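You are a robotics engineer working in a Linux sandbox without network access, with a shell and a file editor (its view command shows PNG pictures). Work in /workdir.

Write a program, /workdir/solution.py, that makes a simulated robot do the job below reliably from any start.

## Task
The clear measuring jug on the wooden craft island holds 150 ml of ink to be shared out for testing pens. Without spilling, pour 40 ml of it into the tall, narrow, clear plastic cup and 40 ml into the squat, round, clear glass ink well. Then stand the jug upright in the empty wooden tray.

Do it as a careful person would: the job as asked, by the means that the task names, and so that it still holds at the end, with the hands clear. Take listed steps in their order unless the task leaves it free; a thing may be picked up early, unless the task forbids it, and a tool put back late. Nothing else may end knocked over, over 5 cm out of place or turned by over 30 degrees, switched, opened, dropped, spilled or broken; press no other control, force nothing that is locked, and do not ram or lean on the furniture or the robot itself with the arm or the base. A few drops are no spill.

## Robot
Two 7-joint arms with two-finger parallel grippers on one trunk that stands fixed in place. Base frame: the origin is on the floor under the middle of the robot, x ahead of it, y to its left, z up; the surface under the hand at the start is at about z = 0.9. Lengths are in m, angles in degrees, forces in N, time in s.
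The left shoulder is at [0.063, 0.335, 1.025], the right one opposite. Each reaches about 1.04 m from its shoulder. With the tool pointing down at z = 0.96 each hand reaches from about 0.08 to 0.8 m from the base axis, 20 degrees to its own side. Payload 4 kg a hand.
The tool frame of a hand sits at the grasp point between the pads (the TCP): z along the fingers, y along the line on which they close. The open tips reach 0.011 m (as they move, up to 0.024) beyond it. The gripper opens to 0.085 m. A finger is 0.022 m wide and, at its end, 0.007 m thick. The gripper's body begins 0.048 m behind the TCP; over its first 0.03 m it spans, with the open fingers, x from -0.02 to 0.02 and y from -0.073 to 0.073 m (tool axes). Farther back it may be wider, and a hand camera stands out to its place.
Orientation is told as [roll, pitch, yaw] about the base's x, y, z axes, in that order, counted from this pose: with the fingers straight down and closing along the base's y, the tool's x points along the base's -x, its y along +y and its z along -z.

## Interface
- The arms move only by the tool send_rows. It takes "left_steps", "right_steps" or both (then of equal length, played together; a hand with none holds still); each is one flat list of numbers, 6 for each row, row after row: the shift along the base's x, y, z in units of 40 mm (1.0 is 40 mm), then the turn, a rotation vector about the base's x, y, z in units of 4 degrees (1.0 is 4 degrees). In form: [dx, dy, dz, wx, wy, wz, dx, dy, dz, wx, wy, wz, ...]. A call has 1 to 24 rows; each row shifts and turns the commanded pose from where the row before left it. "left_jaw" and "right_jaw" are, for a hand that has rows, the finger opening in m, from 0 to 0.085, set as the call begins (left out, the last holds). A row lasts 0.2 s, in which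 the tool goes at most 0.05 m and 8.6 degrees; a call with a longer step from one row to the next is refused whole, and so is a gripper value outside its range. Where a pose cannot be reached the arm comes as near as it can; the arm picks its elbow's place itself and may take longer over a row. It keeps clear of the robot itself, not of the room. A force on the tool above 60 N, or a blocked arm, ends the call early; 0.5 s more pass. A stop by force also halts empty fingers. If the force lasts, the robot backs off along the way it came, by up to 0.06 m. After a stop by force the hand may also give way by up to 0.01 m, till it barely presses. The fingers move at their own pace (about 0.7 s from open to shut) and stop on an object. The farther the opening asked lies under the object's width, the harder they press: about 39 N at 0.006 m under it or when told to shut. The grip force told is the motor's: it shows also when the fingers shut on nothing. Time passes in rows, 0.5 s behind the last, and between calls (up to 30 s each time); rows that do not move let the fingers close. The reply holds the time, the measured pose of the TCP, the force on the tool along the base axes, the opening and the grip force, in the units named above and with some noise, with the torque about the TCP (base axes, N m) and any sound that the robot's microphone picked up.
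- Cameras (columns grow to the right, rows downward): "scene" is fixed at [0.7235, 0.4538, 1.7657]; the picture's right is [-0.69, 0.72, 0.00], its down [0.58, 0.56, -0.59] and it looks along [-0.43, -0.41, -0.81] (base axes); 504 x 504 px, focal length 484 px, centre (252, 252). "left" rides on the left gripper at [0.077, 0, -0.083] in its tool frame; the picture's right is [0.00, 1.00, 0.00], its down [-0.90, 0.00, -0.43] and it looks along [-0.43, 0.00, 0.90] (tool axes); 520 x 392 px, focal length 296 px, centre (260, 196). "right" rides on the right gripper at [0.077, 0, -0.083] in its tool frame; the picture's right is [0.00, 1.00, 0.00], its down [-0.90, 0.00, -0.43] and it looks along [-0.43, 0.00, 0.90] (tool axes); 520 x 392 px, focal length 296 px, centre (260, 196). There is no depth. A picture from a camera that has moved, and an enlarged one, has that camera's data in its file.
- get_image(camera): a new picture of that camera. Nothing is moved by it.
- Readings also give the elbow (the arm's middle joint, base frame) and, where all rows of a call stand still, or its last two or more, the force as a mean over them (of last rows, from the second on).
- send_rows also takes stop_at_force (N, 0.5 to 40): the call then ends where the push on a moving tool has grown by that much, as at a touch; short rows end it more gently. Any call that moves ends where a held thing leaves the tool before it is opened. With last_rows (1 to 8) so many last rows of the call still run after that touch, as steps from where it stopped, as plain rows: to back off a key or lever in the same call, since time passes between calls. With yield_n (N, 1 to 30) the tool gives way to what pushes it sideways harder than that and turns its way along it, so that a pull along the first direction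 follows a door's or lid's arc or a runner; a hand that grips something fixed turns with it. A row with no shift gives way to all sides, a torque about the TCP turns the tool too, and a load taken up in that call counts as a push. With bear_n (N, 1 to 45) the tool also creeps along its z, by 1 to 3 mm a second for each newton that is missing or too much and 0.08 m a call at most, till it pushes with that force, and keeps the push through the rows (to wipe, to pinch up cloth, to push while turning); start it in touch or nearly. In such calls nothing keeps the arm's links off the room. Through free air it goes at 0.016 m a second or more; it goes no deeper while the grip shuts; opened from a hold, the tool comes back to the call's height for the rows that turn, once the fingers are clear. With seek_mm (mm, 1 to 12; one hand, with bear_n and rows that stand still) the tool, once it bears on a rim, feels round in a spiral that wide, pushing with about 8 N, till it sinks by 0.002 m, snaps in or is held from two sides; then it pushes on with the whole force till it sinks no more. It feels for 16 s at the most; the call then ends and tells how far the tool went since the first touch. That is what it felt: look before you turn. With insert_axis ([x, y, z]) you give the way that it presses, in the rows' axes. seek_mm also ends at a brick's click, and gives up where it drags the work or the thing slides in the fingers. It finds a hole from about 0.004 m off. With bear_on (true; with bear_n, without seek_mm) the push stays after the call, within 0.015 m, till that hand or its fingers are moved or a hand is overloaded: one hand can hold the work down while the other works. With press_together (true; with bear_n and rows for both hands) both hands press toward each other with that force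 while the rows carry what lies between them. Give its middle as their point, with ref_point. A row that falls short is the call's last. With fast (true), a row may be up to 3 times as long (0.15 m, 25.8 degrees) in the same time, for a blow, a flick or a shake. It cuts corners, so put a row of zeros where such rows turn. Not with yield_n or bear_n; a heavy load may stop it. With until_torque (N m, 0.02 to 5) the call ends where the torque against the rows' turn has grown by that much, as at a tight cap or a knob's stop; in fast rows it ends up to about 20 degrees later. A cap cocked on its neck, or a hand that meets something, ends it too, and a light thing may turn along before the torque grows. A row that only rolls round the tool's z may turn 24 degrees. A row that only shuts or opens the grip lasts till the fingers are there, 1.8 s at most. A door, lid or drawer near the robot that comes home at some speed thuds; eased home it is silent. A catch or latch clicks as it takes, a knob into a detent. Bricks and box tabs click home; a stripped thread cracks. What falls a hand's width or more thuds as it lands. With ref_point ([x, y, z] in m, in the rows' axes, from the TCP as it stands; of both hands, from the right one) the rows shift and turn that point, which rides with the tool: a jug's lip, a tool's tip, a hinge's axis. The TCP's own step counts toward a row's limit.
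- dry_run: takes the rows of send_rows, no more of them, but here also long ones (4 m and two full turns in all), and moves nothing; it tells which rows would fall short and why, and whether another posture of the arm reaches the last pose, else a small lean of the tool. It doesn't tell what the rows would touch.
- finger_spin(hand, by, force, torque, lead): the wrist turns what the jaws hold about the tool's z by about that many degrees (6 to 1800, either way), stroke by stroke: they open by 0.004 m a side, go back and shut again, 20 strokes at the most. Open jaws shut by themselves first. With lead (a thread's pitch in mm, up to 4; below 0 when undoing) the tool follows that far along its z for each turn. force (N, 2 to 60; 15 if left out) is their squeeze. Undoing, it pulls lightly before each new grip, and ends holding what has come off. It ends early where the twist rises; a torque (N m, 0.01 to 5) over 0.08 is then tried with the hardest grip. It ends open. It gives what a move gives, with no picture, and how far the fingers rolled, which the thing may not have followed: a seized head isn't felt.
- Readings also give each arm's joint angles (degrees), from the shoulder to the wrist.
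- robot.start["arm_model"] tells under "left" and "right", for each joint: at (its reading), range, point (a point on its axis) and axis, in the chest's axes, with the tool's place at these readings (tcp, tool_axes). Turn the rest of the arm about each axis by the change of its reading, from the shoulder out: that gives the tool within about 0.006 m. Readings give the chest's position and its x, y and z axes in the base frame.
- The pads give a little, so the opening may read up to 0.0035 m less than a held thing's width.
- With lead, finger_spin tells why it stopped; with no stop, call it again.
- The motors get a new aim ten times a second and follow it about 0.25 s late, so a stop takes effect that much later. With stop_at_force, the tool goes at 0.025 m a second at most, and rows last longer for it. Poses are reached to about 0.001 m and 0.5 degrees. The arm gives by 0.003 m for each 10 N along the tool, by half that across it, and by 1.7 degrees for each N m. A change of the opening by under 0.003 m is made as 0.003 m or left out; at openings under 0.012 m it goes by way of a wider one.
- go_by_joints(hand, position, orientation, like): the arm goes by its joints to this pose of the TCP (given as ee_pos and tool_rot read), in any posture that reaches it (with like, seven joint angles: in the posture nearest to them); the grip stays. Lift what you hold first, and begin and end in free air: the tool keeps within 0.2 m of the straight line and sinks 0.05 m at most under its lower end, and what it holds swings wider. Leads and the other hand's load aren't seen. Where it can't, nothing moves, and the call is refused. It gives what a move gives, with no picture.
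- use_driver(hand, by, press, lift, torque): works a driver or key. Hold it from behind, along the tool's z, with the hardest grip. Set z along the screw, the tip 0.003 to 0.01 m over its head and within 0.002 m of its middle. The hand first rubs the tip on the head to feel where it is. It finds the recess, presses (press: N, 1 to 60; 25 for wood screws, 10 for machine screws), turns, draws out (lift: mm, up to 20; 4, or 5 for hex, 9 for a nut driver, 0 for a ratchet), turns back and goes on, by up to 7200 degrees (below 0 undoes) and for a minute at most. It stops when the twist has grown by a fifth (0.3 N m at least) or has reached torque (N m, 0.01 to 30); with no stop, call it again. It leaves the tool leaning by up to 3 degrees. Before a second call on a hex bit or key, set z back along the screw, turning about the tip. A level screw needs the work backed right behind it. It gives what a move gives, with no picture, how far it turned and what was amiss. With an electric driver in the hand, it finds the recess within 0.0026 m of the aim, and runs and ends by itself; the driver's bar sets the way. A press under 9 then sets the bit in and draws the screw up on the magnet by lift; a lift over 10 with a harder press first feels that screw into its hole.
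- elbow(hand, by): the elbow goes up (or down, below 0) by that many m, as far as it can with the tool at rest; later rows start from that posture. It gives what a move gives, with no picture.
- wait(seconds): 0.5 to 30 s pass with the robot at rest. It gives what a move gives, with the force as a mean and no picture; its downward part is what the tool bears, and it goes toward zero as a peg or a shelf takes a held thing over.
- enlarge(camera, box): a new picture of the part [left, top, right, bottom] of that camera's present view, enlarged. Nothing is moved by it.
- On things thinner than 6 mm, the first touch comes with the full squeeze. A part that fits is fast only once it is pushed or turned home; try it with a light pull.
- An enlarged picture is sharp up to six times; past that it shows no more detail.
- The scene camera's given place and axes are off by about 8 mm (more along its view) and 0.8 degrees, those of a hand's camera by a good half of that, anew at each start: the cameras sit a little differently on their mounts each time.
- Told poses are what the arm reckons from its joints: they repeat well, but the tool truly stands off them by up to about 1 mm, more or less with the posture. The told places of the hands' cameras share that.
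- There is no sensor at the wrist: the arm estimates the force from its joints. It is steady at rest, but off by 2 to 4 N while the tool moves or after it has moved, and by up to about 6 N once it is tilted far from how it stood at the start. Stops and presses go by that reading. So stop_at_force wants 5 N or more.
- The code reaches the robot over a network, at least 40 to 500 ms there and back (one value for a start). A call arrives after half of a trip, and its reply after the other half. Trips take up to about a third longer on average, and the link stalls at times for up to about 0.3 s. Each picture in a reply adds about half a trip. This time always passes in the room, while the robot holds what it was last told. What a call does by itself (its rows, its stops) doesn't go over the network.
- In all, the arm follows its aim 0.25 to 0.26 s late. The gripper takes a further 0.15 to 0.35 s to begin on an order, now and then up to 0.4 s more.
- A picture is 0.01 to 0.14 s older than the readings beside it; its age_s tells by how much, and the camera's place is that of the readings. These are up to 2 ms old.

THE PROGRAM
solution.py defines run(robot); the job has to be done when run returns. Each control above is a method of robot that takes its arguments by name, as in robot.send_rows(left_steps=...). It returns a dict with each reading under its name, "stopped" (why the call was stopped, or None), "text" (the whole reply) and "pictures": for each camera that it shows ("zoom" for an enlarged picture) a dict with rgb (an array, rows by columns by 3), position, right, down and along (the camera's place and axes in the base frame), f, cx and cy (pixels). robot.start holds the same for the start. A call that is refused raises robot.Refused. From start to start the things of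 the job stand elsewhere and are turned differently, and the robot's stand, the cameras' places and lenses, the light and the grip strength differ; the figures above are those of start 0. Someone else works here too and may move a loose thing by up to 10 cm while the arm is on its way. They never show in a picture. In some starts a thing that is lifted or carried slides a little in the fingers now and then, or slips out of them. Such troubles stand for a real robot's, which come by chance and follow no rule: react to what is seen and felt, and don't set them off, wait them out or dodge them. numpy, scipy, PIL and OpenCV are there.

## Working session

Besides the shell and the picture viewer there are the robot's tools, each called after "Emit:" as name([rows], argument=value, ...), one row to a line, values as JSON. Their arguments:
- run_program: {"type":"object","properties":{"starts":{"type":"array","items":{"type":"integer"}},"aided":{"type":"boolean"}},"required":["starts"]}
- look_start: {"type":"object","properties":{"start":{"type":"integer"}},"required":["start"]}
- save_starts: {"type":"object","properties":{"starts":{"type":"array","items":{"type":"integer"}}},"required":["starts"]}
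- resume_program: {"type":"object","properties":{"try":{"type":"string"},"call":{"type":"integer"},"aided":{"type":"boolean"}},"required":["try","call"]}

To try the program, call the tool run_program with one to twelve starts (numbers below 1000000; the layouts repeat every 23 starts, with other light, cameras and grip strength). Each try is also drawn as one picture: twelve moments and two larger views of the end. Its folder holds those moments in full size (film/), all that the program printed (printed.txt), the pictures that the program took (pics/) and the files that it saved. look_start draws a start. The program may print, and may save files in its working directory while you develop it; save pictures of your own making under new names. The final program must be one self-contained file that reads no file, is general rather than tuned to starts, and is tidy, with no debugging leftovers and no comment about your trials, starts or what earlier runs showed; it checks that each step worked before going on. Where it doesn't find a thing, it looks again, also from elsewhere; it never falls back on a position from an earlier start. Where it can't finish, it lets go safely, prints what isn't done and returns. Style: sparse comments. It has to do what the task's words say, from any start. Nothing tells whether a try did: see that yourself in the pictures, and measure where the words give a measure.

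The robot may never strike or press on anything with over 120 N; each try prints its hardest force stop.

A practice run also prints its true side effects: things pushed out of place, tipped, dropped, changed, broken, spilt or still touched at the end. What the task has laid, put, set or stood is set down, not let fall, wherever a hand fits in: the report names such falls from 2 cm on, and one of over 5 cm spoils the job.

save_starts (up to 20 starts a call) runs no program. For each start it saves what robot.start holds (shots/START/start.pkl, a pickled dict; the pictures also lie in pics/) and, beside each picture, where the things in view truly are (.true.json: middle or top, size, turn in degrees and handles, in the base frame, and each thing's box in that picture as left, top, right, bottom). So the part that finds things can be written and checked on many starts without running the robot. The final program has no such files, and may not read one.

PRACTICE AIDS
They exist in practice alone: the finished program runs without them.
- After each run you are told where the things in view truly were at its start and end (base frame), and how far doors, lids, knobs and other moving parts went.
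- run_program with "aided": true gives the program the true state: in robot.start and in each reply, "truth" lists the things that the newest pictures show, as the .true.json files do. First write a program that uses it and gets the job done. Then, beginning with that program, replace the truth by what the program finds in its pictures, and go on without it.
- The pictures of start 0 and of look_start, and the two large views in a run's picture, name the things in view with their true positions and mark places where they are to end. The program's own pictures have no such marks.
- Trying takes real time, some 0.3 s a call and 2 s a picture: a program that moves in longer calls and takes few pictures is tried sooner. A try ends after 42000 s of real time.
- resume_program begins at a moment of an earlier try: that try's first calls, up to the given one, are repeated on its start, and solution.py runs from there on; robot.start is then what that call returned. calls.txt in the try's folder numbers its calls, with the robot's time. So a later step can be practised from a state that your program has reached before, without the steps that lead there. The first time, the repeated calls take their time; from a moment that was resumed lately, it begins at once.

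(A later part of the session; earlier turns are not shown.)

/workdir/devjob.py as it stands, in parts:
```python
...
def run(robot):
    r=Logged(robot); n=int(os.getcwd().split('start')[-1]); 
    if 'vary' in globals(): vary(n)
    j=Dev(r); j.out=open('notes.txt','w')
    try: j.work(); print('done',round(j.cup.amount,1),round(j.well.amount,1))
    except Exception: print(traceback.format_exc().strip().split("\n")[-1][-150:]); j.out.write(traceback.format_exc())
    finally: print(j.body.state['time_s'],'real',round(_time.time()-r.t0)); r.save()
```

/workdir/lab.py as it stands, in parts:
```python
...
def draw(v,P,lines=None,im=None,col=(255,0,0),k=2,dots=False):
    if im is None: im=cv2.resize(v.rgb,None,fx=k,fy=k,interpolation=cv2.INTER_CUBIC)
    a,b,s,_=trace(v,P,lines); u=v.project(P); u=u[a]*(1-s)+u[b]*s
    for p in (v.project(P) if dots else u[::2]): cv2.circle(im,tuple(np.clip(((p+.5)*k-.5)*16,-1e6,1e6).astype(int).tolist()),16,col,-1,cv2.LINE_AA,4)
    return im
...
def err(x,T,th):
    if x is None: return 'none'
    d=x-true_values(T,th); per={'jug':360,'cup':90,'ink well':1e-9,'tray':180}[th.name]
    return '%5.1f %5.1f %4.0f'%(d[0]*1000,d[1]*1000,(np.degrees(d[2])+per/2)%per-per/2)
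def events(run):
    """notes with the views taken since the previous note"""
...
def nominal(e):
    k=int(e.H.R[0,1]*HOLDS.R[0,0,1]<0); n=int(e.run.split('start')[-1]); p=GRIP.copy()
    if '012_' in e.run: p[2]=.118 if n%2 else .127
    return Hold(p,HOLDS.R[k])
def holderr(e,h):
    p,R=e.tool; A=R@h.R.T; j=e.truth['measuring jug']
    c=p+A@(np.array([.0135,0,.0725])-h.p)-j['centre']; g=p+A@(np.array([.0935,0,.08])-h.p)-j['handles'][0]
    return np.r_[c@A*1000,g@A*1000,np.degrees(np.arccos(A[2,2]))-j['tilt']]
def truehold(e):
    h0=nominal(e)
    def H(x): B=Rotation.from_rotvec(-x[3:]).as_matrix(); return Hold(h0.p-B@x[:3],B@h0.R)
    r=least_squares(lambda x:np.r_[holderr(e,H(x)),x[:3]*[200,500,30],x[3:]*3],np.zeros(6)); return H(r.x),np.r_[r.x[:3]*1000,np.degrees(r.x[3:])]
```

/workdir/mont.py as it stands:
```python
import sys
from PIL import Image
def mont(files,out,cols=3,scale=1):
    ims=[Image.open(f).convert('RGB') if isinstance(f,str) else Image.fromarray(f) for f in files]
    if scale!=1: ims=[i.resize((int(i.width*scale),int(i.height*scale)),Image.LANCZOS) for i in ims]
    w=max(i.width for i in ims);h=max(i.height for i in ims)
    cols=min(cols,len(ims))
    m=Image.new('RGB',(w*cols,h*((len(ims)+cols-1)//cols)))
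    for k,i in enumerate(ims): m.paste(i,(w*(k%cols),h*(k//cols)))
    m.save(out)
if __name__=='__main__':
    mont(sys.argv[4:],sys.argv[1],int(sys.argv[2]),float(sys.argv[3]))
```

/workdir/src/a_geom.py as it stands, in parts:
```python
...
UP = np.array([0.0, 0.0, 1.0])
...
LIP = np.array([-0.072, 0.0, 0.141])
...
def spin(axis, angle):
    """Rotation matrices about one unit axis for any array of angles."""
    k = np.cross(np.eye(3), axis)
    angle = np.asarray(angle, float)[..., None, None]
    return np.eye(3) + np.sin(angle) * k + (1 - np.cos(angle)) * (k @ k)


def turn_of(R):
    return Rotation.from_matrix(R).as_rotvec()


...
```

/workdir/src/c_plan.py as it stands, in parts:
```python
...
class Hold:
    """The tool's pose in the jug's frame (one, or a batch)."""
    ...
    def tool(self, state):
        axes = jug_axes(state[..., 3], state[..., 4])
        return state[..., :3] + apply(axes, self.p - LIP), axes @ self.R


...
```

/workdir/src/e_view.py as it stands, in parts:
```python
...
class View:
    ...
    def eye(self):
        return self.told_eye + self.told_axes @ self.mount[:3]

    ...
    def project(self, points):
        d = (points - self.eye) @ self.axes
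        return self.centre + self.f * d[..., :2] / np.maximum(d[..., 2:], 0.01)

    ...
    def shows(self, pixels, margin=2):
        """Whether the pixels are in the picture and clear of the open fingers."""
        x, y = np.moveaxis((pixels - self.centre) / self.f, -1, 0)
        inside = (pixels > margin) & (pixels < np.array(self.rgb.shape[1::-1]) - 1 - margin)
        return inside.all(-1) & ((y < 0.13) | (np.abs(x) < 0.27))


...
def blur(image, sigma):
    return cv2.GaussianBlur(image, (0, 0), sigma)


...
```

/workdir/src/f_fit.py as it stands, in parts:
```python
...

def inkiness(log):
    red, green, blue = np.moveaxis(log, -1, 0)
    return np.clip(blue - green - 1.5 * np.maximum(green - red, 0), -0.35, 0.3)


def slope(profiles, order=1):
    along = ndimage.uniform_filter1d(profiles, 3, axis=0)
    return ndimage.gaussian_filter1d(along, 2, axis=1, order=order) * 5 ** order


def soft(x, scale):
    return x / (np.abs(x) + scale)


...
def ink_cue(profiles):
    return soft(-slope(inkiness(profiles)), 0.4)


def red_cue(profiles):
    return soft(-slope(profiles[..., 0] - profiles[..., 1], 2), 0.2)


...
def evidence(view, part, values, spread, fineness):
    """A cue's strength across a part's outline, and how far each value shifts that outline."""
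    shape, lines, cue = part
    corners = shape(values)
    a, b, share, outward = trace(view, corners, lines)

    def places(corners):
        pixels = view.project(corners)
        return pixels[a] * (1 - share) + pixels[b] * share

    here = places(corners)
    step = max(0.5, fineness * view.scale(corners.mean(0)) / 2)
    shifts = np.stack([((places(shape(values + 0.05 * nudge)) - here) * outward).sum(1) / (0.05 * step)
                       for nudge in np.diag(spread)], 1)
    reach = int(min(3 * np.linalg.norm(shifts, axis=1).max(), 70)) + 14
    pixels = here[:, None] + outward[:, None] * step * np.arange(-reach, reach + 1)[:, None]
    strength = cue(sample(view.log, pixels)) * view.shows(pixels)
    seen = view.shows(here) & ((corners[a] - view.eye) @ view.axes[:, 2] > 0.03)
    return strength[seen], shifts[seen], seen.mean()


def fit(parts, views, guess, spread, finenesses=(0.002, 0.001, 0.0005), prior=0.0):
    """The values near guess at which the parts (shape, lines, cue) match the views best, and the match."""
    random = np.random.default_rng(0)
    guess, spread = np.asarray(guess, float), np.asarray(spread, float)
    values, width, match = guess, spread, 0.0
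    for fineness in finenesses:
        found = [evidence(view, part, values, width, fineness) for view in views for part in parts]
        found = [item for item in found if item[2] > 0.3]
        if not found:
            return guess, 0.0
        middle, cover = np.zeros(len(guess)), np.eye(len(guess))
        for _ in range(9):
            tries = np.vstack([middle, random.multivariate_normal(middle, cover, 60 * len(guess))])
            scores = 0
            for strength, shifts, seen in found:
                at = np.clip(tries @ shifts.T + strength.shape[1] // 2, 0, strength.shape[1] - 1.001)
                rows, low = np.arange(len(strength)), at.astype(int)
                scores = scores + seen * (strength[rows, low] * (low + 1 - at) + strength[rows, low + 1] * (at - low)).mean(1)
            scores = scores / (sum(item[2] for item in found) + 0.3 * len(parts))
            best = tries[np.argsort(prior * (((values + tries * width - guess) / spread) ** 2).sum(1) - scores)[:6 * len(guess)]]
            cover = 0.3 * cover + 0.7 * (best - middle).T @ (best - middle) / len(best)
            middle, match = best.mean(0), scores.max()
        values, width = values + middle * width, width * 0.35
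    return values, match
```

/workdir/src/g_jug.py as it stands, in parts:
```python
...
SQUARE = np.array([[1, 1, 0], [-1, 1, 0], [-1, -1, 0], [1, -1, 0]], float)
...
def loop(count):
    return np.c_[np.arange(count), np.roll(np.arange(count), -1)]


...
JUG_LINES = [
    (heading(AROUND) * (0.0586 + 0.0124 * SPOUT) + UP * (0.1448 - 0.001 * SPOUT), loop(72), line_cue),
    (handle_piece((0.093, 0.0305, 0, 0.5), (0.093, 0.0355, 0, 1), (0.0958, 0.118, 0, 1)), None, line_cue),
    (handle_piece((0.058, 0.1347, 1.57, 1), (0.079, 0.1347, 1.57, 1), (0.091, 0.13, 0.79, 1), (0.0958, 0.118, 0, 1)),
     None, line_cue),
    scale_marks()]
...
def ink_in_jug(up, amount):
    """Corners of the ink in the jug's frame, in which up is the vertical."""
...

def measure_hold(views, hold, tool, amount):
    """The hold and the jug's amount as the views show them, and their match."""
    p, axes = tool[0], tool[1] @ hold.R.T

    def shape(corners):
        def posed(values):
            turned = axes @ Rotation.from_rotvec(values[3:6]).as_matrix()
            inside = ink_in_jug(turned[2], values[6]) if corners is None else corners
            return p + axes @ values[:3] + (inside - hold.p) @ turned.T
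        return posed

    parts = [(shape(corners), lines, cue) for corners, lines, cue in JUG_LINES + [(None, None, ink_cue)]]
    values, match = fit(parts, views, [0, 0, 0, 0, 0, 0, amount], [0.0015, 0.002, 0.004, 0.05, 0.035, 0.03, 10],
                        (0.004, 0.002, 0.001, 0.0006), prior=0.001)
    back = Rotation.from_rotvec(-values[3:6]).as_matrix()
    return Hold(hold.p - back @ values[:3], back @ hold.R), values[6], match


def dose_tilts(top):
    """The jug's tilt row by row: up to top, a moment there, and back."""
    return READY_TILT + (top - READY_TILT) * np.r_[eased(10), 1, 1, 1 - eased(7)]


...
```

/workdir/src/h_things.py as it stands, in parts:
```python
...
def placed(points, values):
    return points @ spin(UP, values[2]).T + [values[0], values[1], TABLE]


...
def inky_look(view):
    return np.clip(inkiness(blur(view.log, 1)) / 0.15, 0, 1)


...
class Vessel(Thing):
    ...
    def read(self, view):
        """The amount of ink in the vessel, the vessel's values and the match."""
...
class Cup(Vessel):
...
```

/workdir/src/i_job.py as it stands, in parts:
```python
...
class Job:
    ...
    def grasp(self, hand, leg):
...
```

View /workdir/tmp/m.png

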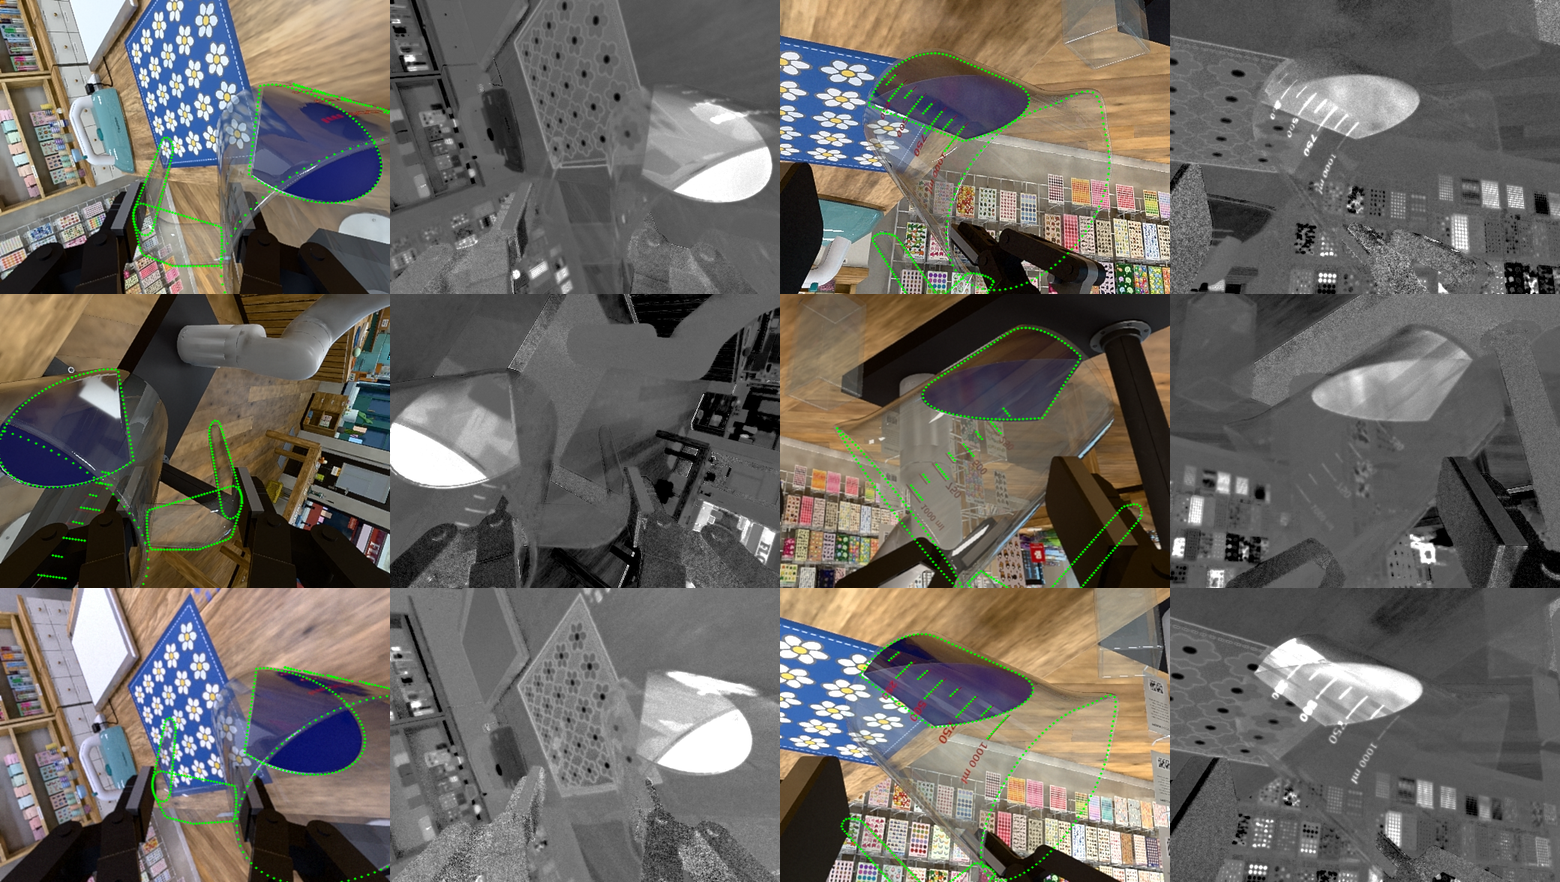

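```bash
cd /workdir && python3 - <<'EOF'
s=open('src/f_fit.py').read()
a=s.index('def inkiness'); b=s.index('def slope')
s=s[:a]+'''def inkiness(log):
    """About 0.3 on the ink, 0 on grey and blue, below 0 on wood."""
    return (log[..., 0] + log[..., 2]) / 2 - log[..., 1]


'''+s[b:]
s=s.replace("    return soft(-slope(inkiness(profiles)), 0.4)\n","    return soft(-slope(np.clip(inkiness(profiles), -0.2, 0.3) - 0.15 * profiles[..., 1]), 0.2)\n")
s=s.replace("soft(-slope(profiles[..., 0] - profiles[..., 1], 2), 0.2)","soft(-slope(inkiness(profiles), 2), 0.15)")
a=s.index('    seen = view.shows(here)')
s=s[:a]+'''    seen = view.shows(here) & ((corners[a] - view.eye) @ view.axes[:, 2] > 0.03)
    return strength[seen], shifts[seen], max(seen.mean(), min(seen.sum() / 80, 1)) * (seen.sum() > 5)


def fit(parts, views, guess, spread, finenesses, prior=0.0, start=None):
    """The values near guess at which the parts (shape, lines, cue) match the views best, and the match."""
    random = np.random.default_rng(0)
    guess, spread = np.asarray(guess, float), np.asarray(spread, float)
    values, width, match = guess if start is None else start, spread, 0.0
    for fineness in finenesses:
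        found = [evidence(view, part[:3], values, width, fineness) for view in views for part in parts if len(part) < 4 or view in part[3]]
        found = [item for item in found if item[2] > 0.25]
        if not found:
            return guess, 0.0
        middle, cover = np.zeros(len(guess)), np.eye(len(guess))
        for _ in range(6 + len(guess)):
            tries = np.vstack([middle, random.multivariate_normal(middle, cover, 15 * len(guess) ** 2)])
            scores = 0
            for strength, shifts, weight in found:
                at = np.clip(tries @ shifts.T + strength.shape[1] // 2, 0, strength.shape[1] - 1.001)
                rows, low = np.arange(len(strength)), at.astype(int)
                scores = scores + weight * (strength[rows, low] * (low + 1 - at) + strength[rows, low + 1] * (at - low)).mean(1)
            scores = scores / (sum(item[2] for item in found) + 0.3 * len(parts))
            scores -= prior * (((values + tries * width - guess) / spread) ** 2).sum(1)
            best = tries[np.argsort(-scores)[:len(tries) // 10]]
            cover = 0.3 * cover + 0.7 * (best - middle).T @ (best - middle) / len(best)
            middle, match = best.mean(0), scores.max()
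        values, width = values + middle * width, width * 0.4
    return values, match
'''
open('src/f_fit.py','w').write(s)
s=open('src/h_things.py').read()
s=s.replace("np.clip(inkiness(blur(view.log, 1)) / 0.15, 0, 1)","np.clip((inkiness(blur(view.log, 1)) - 0.05) / 0.15, 0, 1)")
open('src/h_things.py','w').write(s)
EOF
cat > tmp/e5.py <<'EOF'
exec(open('lab.py').read())
np.set_printoptions(precision=1)
def mh(views, hold, tool, amount, use, prior, fin, spread=(0.001, 0.0015, 0.004, 0.04, 0.035, 0.02, 12)):
    p, axes = tool[0], tool[1] @ hold.R.T
    def shape(corners):
        def posed(values):
            turned = axes @ Rotation.from_rotvec(values[3:6]).as_matrix()
            inside = ink_in_jug(turned[2], values[6])[corners] if isinstance(corners,slice) else corners
            return p + axes @ values[:3] + (inside - hold.p) @ turned.T
        return posed
    P={'r':(shape(JUG_LINES[0][0]),loop(72),line_cue),'b':(shape(JUG_LINES[1][0]),None,line_cue),'y':(shape(JUG_LINES[2][0]),None,line_cue),
       'm':(shape(JUG_LINES[3][0]),JUG_LINES[3][1],red_cue,views[1:]),'s':(shape(slice(32)),None,ink_cue),'w':(shape(slice(64)),None,ink_cue)}
    values, match = fit([P[c] for c in use], views, [0, 0, 0, 0, 0, 0, amount], spread, fin, prior=prior)
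    back = Rotation.from_rotvec(-values[3:6]).as_matrix()
    return Hold(hold.p - back @ values[:3], back @ hold.R), values[6], match
if __name__=='__main__':
  E=[e for r in ('47','49','50','51') for e in events('runs/012_start'+r) if e.kind=='hold']
  E=E[:4]+E[7:]
  for use,prior in (('s',.002),('sw',.002),('swr',.002),('swrby',.001),('sswrbym',.001),('swrm',.001)):
    t=time.time(); R=[];AM=[]
    for e in E:
        h,a,m=mh(e.views[-2:],nominal(e),e.tool,e.amount,use,prior,(.004,.002,.001,.0006)); ht,_=truehold(e)
        A=e.tool[1]@h.R.T; At=e.tool[1]@ht.R.T
        R.append(np.r_[(A@(LIP-h.p)-At@(LIP-ht.p))@spin(UP,e.state[3])*1000,np.degrees(turn_of(At.T@A))]); AM.append(a)
    R=np.array(R); print(use,'mean',R.mean(0),'sd',R.std(0),'max',np.abs(R).max(0),np.round(AM),round(time.time()-t))
EOF
python3 tmp/e5.py
```

```text
s mean [-1.7  1.8  1.5 -0.8  0.1 -0.4] sd [0.9 3.1 1.4 1.2 0.6 0.9] max [3.5 9.  3.3 3.3 0.9 2.5] [146. 146. 146. 146. 144. 145. 143. 134. 149. 147. 144. 128. 148. 152. 148. 129. 108.] 3
sw mean [-1.4  1.7  1.1 -0.8  0.1 -0.4] sd [1.  2.7 1.4 1.  0.6 0.8] max [3.3 7.9 3.  3.  0.9 2.3] [145. 147. 146. 147. 151. 147. 145. 138. 146. 150. 145. 130. 142. 152. 149. 129. 108.] 5
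swr mean [-1.3  0.2  0.3 -0.2 -0.2 -0.1] sd [0.9 2.7 1.  1.1 0.4 0.8] max [3.  6.  2.1 2.5 1.2 1.9] [144. 146. 146. 146. 149. 153. 144. 138. 146. 149. 145. 130. 143. 154. 148. 130. 115.] 7
swrby mean [-1.1 -0.5  0.7 -0.1  0.1  0.2] sd [0.9 2.5 0.7 1.2 0.4 0.8] max [3.  4.9 2.3 2.6 0.9 2.2] [144. 146. 145. 153. 151. 151. 146. 136. 148. 148. 147. 132. 145. 150. 147. 126. 111.] 10
sswrbym mean [-0.7 -0.6  0.2  0.1 -0.1  0.1] sd [1.  2.4 0.8 1.1 0.4 0.7] max [2.8 5.1 1.8 2.2 0.7 1.5] [151. 147. 146. 148. 152. 149. 149. 132. 147. 147. 146. 132. 152. 150. 148. 127. 112.] 13
swrm mean [-0.7 -0.2 -0.4 -0.  -0.4 -0.1] sd [1.  2.7 1.1 1.1 0.5 0.8] max [2.9 6.7 2.8 2.3 1.4 2.1] [146. 146. 146. 146. 153. 148. 145. 139. 147. 149. 145. 131. 146. 154. 152. 131. 112.] 8
```

```bash
cd /workdir && cat > tmp/e6.py <<'EOF'
exec(open('lab.py').read())
np.set_printoptions(precision=1)
def mh(views, hold, tool, amount, use, prior, fin, spread):
    def H(values):
        back = Rotation.from_rotvec([-values[3],-values[4],0]).as_matrix(); z=spin(UP,-values[5])
        return Hold(z@(hold.p - back @ values[:3]), z@back @ hold.R)
    def shape(corners):
        def posed(values):
            h=H(values); turned=tool[1]@h.R.T
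            inside = ink_in_jug(turned[2], values[6])[corners] if isinstance(corners,slice) else corners
            return tool[0] + (inside - h.p) @ turned.T
        return posed
    P={'r':(shape(JUG_LINES[0][0]),loop(72),line_cue),'b':(shape(JUG_LINES[1][0]),None,line_cue),'y':(shape(JUG_LINES[2][0]),None,line_cue),
       'm':(shape(JUG_LINES[3][0]),JUG_LINES[3][1],red_cue,views[1:]),'s':(shape(slice(32)),None,ink_cue),'w':(shape(slice(64)),None,ink_cue)}
    values, match = fit([P[c] for c in use], views, [0, 0, 0, 0, 0, 0, amount], spread, fin, prior=prior)
    return H(values), values[6], match,values
if __name__=='__main__':
  E=[e for r in ('47','49','50','51') for e in events('runs/012_start'+r) if e.kind=='hold']
  E=E[:4]+E[7:]
  for use,prior,sp in (('sswrbym',.002,(0.001, 0.0007, 0.004, 0.04, 0.035, 0.015, 12)),('swrrbym',.002,(0.001, 0.0007, 0.004, 0.04, 0.035, 0.015, 12)),('swrrbym',.004,(0.001, 0.0007, 0.005, 0.05, 0.04, 0.012, 15))):
    t=time.time(); R=[];AM=[]
    for e in E:
        h,a,m,x=mh(e.views[-2:],nominal(e),e.tool,e.amount,use,prior,(.004,.002,.001,.0006),sp); ht,xt=truehold(e)
        A=e.tool[1]@h.R.T; At=e.tool[1]@ht.R.T
        R.append(np.r_[(A@(LIP-h.p)-At@(LIP-ht.p))@spin(UP,e.state[3])*1000,np.degrees(turn_of(At.T@A))]); AM.append(a)
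        if prior>.003: print(e.run[-2:],x[:3]*1000,np.degrees(x[3:6]),round(a),'%.2f'%m,xt,holderr(e,h))
    R=np.array(R); print(use,'mean',R.mean(0),'sd',R.std(0),'max',np.abs(R).max(0),np.round(AM),round(time.time()-t))
EOF
python3 tmp/e6.py
```

```text
sswrbym mean [-0.6 -0.2 -0.   0.  -0.1  0. ] sd [0.9 2.  0.8 1.  0.3 0.5] max [2.6 4.7 2.2 2.2 1.  0.9] [150. 151. 150. 149. 152. 152. 148. 132. 148. 147. 147. 132. 150. 153. 148. 126. 112.] 14
swrrbym mean [-0.7  0.1 -0.   0.  -0.1 -0.1] sd [0.8 1.9 0.8 1.1 0.3 0.5] max [2.4 4.8 1.7 2.3 0.6 1. ] [148. 151. 152. 151. 153. 152. 147. 132. 148. 148. 147. 132. 149. 154. 148. 127. 112.] 14
47 [-0.9 -0.   1.2] [ 0.1 -0.1 -0. ] 151 0.20 [ 0.6 -0.  -0.4 -0.2  0.3 -0.7] [-1.  -0.5  1.  -1.5  0.4  1.9  0.1]
47 [-1.  -0.5  0.9] [ 0.2 -0.1 -0.1] 150 0.22 [ 0.4  0.  -0.7  0.1  0.   0.2] [-0.9 -0.2  1.2 -1.7 -0.7  1.8 -0.2]
47 [-1.3 -0.4  1.1] [0.3 0.1 0.2] 152 0.20 [ 0.2 -0.  -0.6 -0.7 -0.1 -0.4] [-1.5  0.1  2.  -1.8  0.8  1.7 -0.2]
47 [-1.2 -0.2  0.7] [ 0.1 -0.1 -0.2] 151 0.21 [ 0.4  0.  -0.4 -0.4 -0.1 -0.3] [-1.2 -0.2  1.  -2.  -0.   1.2 -0.2]
49 [-0.1  0.1  0.4] [-0.3 -1.3  0.2] 153 0.17 [ 1.1  0.  -0.5  1.9 -1.   1.2] [-1.2 -0.3  0.7 -0.9 -1.4  0.7  0.5]
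49 [-0.1  0.   0.5] [-0.2 -1.  -0. ] 155 0.19 [ 0.8  0.  -0.   2.  -1.1  1.7] [-0.5  0.1  0.8 -1.4 -2.1  0.2  0.1]
49 [ 0.5 -0.2  0.6] [ 0.3 -0.7  0.2] 149 0.17 [ 0.6  0.   0.2  1.1 -1.2  0.6] [ 0.  -0.1  1.1 -0.9 -0.6  0.1 -0.5]
49 [-0.3 -0.3  1.2] [-0.5 -1.9  0.2] 132 0.18 [-0.2 -0.  -0.2  1.  -1.4  0.6] [ 0.4 -0.8  0.9  0.1 -1.2  1.6  0.3]
50 [-1.  -0.1 -3.5] [ 0.5 -4.4 -0.1] 148 0.19 [-0.8  0.  -4.5  0.3 -4.   0.2] [ 0.7  0.4  0.7 -0.1 -0.1  1.   0.5]
50 [-1.3 -0.  -3.4] [ 0.7 -4.3 -0.2] 148 0.19 [-1.6  0.1 -4.3  0.3 -4.2  0.2] [ 0.5  0.5  0.6  0.3 -0.1  1.1 -0.3]
50 [-1.5  0.2 -4.4] [ 0.5 -3.9  0.4] 147 0.19 [-1.   0.  -4.8 -0.1 -3.8 -0.1] [-0.2  0.7  0.1 -0.5  1.3  0.5 -0.1]
50 [-1.7  0.4 -4.5] [ 0.6 -4.   0.4] 132 0.20 [-1.   0.1 -4.4  0.  -4.   0. ] [-0.6  1.  -0.5 -0.9  1.5  0.4 -0.7]
51 [ 0.4 -0.3  0.5] [ 1.1 -1.3 -0.3] 148 0.16 [ 0.5 -0.  -0.3 -0.1 -1.2  0.1] [ 0.4  0.7  0.8 -0.4  0.   0.6  0.4]
51 [-0.5 -0.5  0.2] [ 0.3 -1.7 -0. ] 154 0.18 [ 0.7  0.  -0.3  0.  -1.  -0. ] [-1.1 -0.3 -0.  -0.2 -0.3  0.6  1. ]
51 [ 0.7 -1.  -1. ] [ 0.8 -0.7 -0.3] 148 0.17 [ 0.2  0.  -0.4  0.1 -0.7 -0.2] [ 0.4 -0.7 -0.6  0.5 -1.  -0.5 -0.1]
51 [ 0.9 -0.9 -0.4] [ 1.1 -0.7 -0.3] 126 0.16 [ 0.2 -0.   0.1 -0.4 -1.3 -0.5] [ 0.3 -0.3  0.1  0.2 -0.3 -0.7 -0.6]
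51 [ 0.9 -0.6 -0.5] [ 1.1 -0.7 -0.4] 111 0.17 [-0.4  0.   0.1  0.  -1.5 -0.3] [ 0.7 -0.2  0.3  0.7 -0.5 -0.8 -0.8]
swrrbym mean [-0.8  0.1  0.1  0.1 -0.  -0.2] sd [0.8 2.  0.9 1.1 0.4 0.6] max [2.5 5.4 2.1 2.3 0.8 1.8] [151. 150. 152. 151. 153. 155. 149. 132. 148. 148. 147. 132. 148. 154. 148. 126. 111.] 13
```

```bash
cd /workdir && python3 - <<'EOF'
s=open('src/g_jug.py').read()
a=s.index('def measure_hold'); b=s.index('def dose_tilts')
s=s[:a]+'''def slid(grasp, values):
    """The hold after the jug has shifted, rolled and pitched about the TCP and turned about its axis."""
    back, turn = Rotation.from_rotvec([-values[3], -values[4], 0]).as_matrix(), spin(UP, -values[5])
    return Hold(turn @ (grasp.p - back @ values[:3]), turn @ back @ grasp.R)


def measure_slide(views, grasp, tool, slide, amount):
    """How far the jug has slid since the grasp and what it holds, from the holder's view and any other."""
    def shape(corners):
        def posed(values):
            hold = slid(grasp, values)
            axes = tool[1] @ hold.R.T
            inside = ink_in_jug(axes[2], values[6])[corners] if isinstance(corners, slice) else corners
            return tool[0] + (inside - hold.p) @ axes.T
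        return posed

    rim, bar, yoke, marks = [(shape(corners), lines, cue) for corners, lines, cue in JUG_LINES]
    parts = [rim, rim, bar, yoke, (*marks, views[1:]), (shape(slice(32)), None, ink_cue), (shape(slice(64)), None, ink_cue)]
    guess, spread = np.r_[np.zeros(6), amount], [0.001, 0.0008, 0.006, 0.06, 0.04, 0.015, 12]
    starts = [np.r_[slide, amount], guess, guess + [0, 0, -0.008, 0, -0.04, 0, 0]]
    values, match = max((fit(parts, views, guess, spread, (0.004, 0.002, 0.001, 0.0006), 0.002, start) for start in starts),
                        key=lambda item: item[1])
    return values[:6], values[6], match


'''+s[b:]
open('src/g_jug.py','w').write(s)
EOF
cat > tmp/e7.py <<'EOF'
exec(open('lab.py').read())
ims=[]
for r in ('47','49','50','51'):
    for e in events('runs/012_start'+r):
        if e.kind=='dose':
            th=Cup(); th.values=e.values['cup']; z=e.views[-1]
            am,x,m=th.read(z); d=am/1e6/4/.0175**2
            ink=inkiness(blur(z.log,1)); wood=np.percentile(ink,15)
            mask=cv2.fillConvexPoly(np.zeros(ink.shape,np.uint8),cv2.convexHull(z.project(th.ink([*x,d])).astype(np.int32)),1)>0
            y,m2=fit([(lambda y:placed(np.vstack([SQUARE*y[4]+UP*y[6],SQUARE*y[5]+UP*y[3]]),y),None,ink_cue)],[z],[*x,d+.003,.0175,.0175,.003],[.001,.001,.03,.001,.0007,.0007,.001],(.0008,.0005,.0004))
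            print(r,'%.1f m%.2f wood %.2f inside %.2f'%(am,m,wood,np.median(ink[mask])-wood),err(x,e.truth,th),y[3:]*1000,round(m2,2),round(np.degrees(np.arcsin(-z.axes[2,2]))))
            if m>.2: ims.append(draw(z,th.ink([*x,d]),k=1,col=(0,255,0)))
mont(ims[:12],'tmp/m.png',4,.75)
EOF
python3 tmp/e7.py
```

```text
47 5.1 m0.06 wood -0.07 inside 0.04  -3.7  -2.0   -2 [ 8.234 16.647 16.723  1.67 ] 0.06 28
47 7.2 m0.05 wood -0.07 inside 0.04  -3.4  -2.1   -1 [ 9.135 16.3   16.382  1.243] 0.06 28
47 9.2 m0.22 wood -0.07 inside 0.18  -2.6   2.3   -0 [11.175 15.903 16.454  0.504] 0.27 28
47 15.2 m0.28 wood -0.07 inside 0.19  -1.0   0.5    0 [16.454 16.22  15.906  1.507] 0.29 28
47 36.5 m0.31 wood -0.06 inside 0.20  -1.1   0.3   -0 [32.575 17.203 17.543  2.431] 0.31 28
47 45.2 m0.31 wood -0.06 inside 0.21  -1.2   0.4   -1 [39.67  17.095 17.461  2.052] 0.3 28
49 9.8 m0.08 wood -0.11 inside 0.10  -1.3   4.8    0 [12.134 17.426 15.122  1.486] 0.09 28
49 17.2 m0.34 wood -0.11 inside 0.25  -1.1   1.0    1 [16.95  17.284 17.505  2.579] 0.32 28
49 38.4 m0.37 wood -0.12 inside 0.26  -0.9   1.1    1 [34.744 17.208 17.234  2.804] 0.36 28
50 10.7 m0.11 wood -0.09 inside 0.08  -4.5   3.0   -1 [12.375 15.8   17.466  1.895] 0.11 28
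50 21.5 m0.33 wood -0.10 inside 0.23  -1.3   0.4    1 [20.744 17.017 17.027  2.234] 0.34 28
50 39.8 m0.37 wood -0.09 inside 0.24  -0.4  -0.6   -1 [34.933 17.445 17.88   2.719] 0.36 28
51 18.9 m0.10 wood -0.10 inside 0.06  -2.2   3.7   -0 [19.645 15.15  16.595 -0.201] 0.1 28
51 24.2 m0.33 wood -0.10 inside 0.18  -0.7  -0.7    0 [22.547 17.149 17.342  2.033] 0.32 28
51 38.2 m0.34 wood -0.10 inside 0.19  -0.7  -0.8   -1 [33.932 17.111 17.445  2.133] 0.34 28
51 44.2 m0.35 wood -0.10 inside 0.19  -0.7  -0.9   -0 [38.987 17.241 17.383  2.482] 0.34 28
```

View /workdir/tmp/m.png

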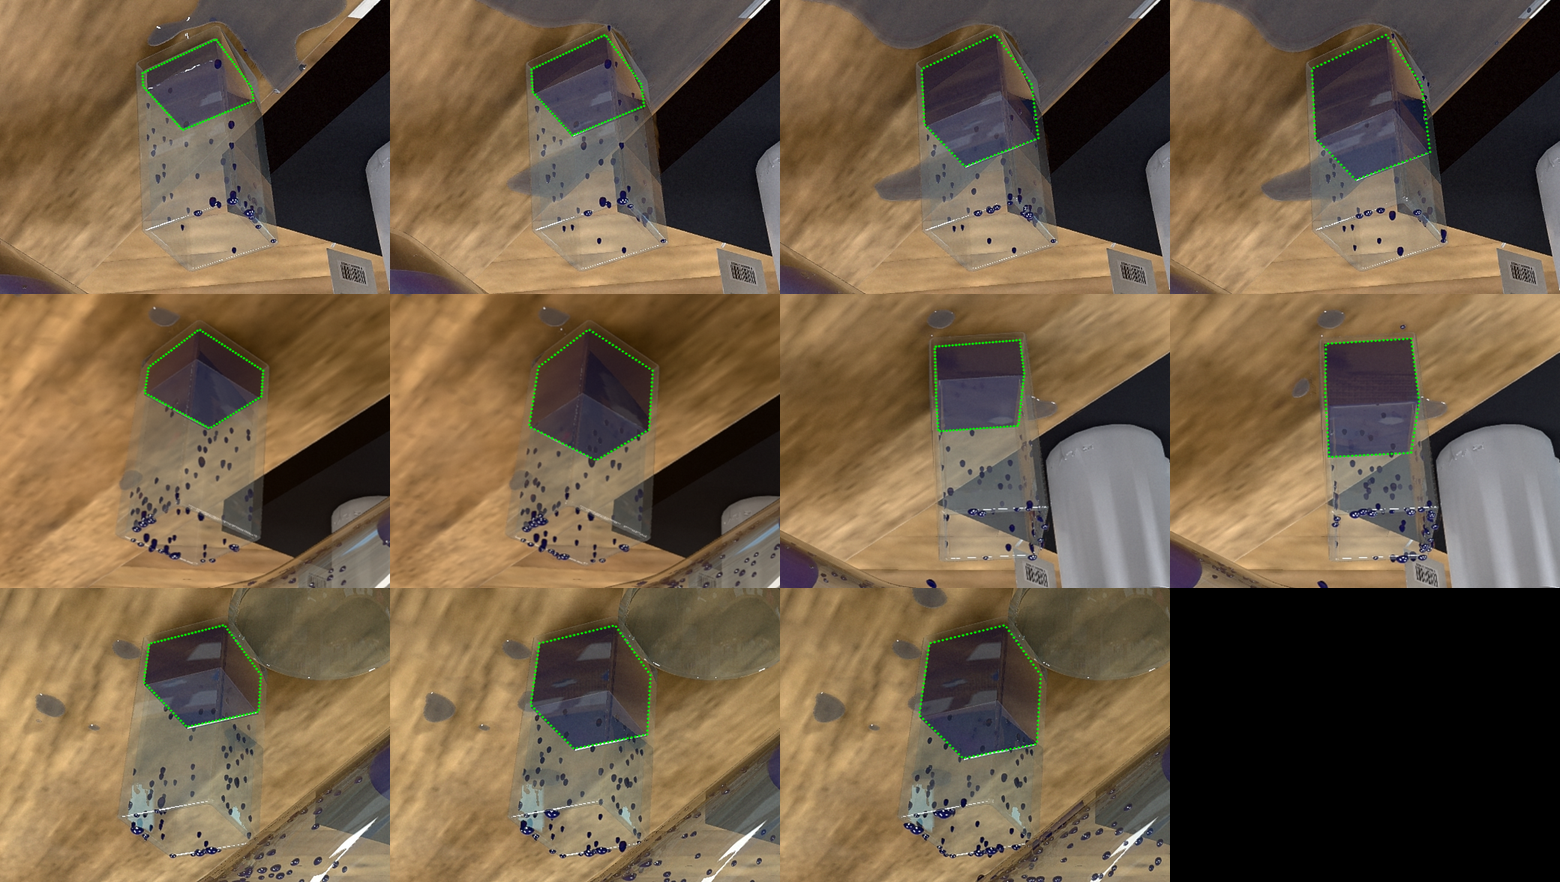

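```bash
cd /workdir && wc -l src/*.py && cat src/a_geom.py src/b_arm.py
```

```text
   70 src/a_geom.py
  100 src/b_arm.py
  153 src/c_plan.py
  130 src/d_robot.py
  109 src/e_view.py
  106 src/f_fit.py
   91 src/g_jug.py
  197 src/h_things.py
  342 src/i_job.py
 1298 total
"""Share ink from a jug between a pen cup and an ink well, then stand the jug in the tray.

One hand carries the jug by its handle; the other hand's camera reads the ink level.
Lengths are in m, angles in radians unless a name says otherwise, amounts in ml.
"""
from itertools import islice

import cv2
import numpy as np
from scipy import ndimage
from scipy.optimize import least_squares
from scipy.spatial.transform import Rotation

rad = np.radians
TABLE = 0.9
UP = np.array([0.0, 0.0, 1.0])
TOOL_ZERO = np.diag([-1.0, 1.0, -1.0])
CAMERA_AT = np.array([0.077, 0.0, -0.083])
CAMERA_AXES = np.array([[0, 1, 0], [-0.9029, 0, -0.4299], [-0.4299, 0, 0.9029]]).T

# Jug frame: origin under the middle of its floor, x toward the handle.
LIP = np.array([-0.072, 0.0, 0.141])
GRIP = np.array([0.0755, 0.0, 0.127])  # one finger inside the wall, the other behind the handle


class Failed(Exception):
    """A step of the job could not be done."""


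def unit(v):
    return v / np.linalg.norm(v, axis=-1, keepdims=True)


def wrap(angle):
    return (angle + np.pi) % (2 * np.pi) - np.pi


def heading(angle):
    angle = np.asarray(angle, float)
    return np.stack([np.cos(angle), np.sin(angle), 0 * angle], -1)


def spin(axis, angle):
    """Rotation matrices about one unit axis for any array of angles."""
    k = np.cross(np.eye(3), axis)
    angle = np.asarray(angle, float)[..., None, None]
    return np.eye(3) + np.sin(angle) * k + (1 - np.cos(angle)) * (k @ k)


def turn_of(R):
    return Rotation.from_matrix(R).as_rotvec()


def apply(R, v):
    return (R @ np.asarray(v)[..., None])[..., 0]


def transpose(R):
    return np.swapaxes(R, -1, -2)


def eased(n):
    t = np.arange(1, n + 1) / n
    return t * t * (3 - 2 * t)


def jug_axes(yaw, tilt):
    return spin(UP, yaw) @ spin([0, -1, 0], tilt)


# ---------------------------------------------------------------- arms

HAND_BALLS = np.array([
    [0, .048, 0, .014], [0, -.048, 0, .014], [0, .055, -.04, .02], [0, -.055, -.04, .02],
    [0, .05, -.07, .025], [0, -.05, -.07, .025], [0, 0, -.085, .04], [0, 0, -.125, .045],
    [0, 0, -.17, .048], [0, 0, -.22, .048], [0, 0, -.27, .05], [0, 0, -.31, .058],
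    [.083, 0, -.097, .033], [.055, .025, -.16, .03], [.055, -.025, -.16, .03]])
ARM_RADII = np.r_[HAND_BALLS[:, 3], np.full(10, 0.06)]


class Arm:
    """Kinematics of one arm; every method takes whole batches of postures."""

    def __init__(self, start, hand):
        model = start["arm_model"][hand]
        chest = np.array(start["chest position"])
        self.rest = rad(model["at"])
        self.low, self.high = rad(model["range"]).T
        self.low[3] = rad(12)  # a straight elbow is as bad as a limit
        self.points = np.array(model["point"]) + chest
        self.axes = unit(np.array(model["axis"]))
        self.tcp = np.array(model["tcp"]) + chest
        self.tool = Rotation.from_matrix(np.array(model["tool_axes"]).T).as_matrix()

    def forward(self, q):
        R, t = np.eye(3), np.zeros(q.shape[:-1] + (3,))
        points, axes = [], []
        for i in range(7):
            points.append(R @ self.points[i] + t)
            R = R @ spin(self.axes[i], q[..., i] - self.rest[i])
            axes.append(R @ self.axes[i])
            t = points[-1] - R @ self.points[i]
        return R @ self.tcp + t, R @ self.tool, np.stack(points, -2), np.stack(axes, -2)

    def solve(self, q, p, R, rounds):
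        """Least joint motion toward the poses, as the arm's own controller moves."""
        for k in range(rounds + 1):
            at, axes_now, points, axes = self.forward(q)
            error = np.c_[p - at, 0.3 * turn_of(R @ transpose(axes_now))]
            miss = np.linalg.norm(error, axis=1)
            if k == rounds:
                return q, miss
            error *= np.minimum(1, 0.15 / (miss + 1e-9))[:, None]
            J = np.concatenate([np.cross(axes, at[:, None] - points), 0.3 * axes], 2)
            step = apply(J, np.linalg.solve(transpose(J) @ J + 2e-4 * np.eye(6), error[..., None])[..., 0])
            q = np.clip(q + step / np.maximum(1, np.abs(step).max(1) / 0.4)[:, None], self.low, self.high)

    def slack(self, q):
        return np.minimum(q - self.low, self.high - q).min(-1)

    def postures(self, p, R, also=None):
        """Elbow-up postures for the poses: (index of the pose, posture)."""
        side = self.axes[0, 2]
        wrist = p - 0.31 * R[:, :, 2] - self.points[1]
        seeds = []
        for swivel in (-0.7, 0, 0.7):
            for roll, bend in ((0, 1.2), (1.6, 1.0), (-1.6, 1.0), (1.6, -1.0), (-1.6, -1.0)):
                for twist in (-1.7, 1.7):
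                    seed = np.tile([0, 0.5, swivel, 1.3, roll, bend, twist], (len(p), 1))
                    seed[:, 0] = side * np.arctan2(wrist[:, 1], wrist[:, 0]) + 0.7 * swivel
                    seeds.append(seed)
        if also is not None:
            seeds.append(np.tile(also, (len(p), 1)))
        which = np.tile(np.arange(len(p)), len(seeds))
        q, miss = self.solve(np.concatenate(seeds), p[which], R[which], 22)
        good = (miss < 5e-4) & (self.forward(q)[2][:, 3, 2] > 1.2)
        which, q = which[good], q[good]
        first = np.unique(np.c_[which, np.round(q / 0.6)], axis=0, return_index=True)[1]
        return which[first], q[first]

    def balls(self, q):
        """Middles of the balls (ARM_RADII) that cover the arm."""
        p, R, points, _ = self.forward(q)
        hand = p[..., None, :] + HAND_BALLS[:, :3] @ transpose(R)
        share = np.linspace(0, 1, 6)[:5, None]
        links = [points[..., a, None, :] * (1 - share) + points[..., b, None, :] * share
                 for a, b in ((1, 3), (3, 5))]
        return np.concatenate([hand] + links, -2)


def post_gap(points, posts):
    """Distance of the points from the nearest upright post (x, y, radius, top)."""
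    x, y, z = np.moveaxis(points, -1, 0)
    gap = np.ones(x.shape)
    for px, py, radius, top in posts:
        gap = np.minimum(gap, np.hypot(np.maximum(np.hypot(x - px, y - py) - radius, 0), np.maximum(z - top, 0)))
    return gap


def room_gap(balls, posts):
    """Least gap between an arm and the table, the robot's mast or the posts."""
    gap = np.minimum(balls[..., 2] - TABLE, post_gap(balls, [(0, 0, 0.05, 2.0), *posts]))
    return (gap - ARM_RADII).min(-1)


def ball_gap(a, a_radii, b, b_radii):
    square = (a * a).sum(-1)[..., None] + (b * b).sum(-1) - 2 * a @ b.T
    return (np.sqrt(np.maximum(square, 0)) - a_radii[:, None] - b_radii).min((-1, -2))
```

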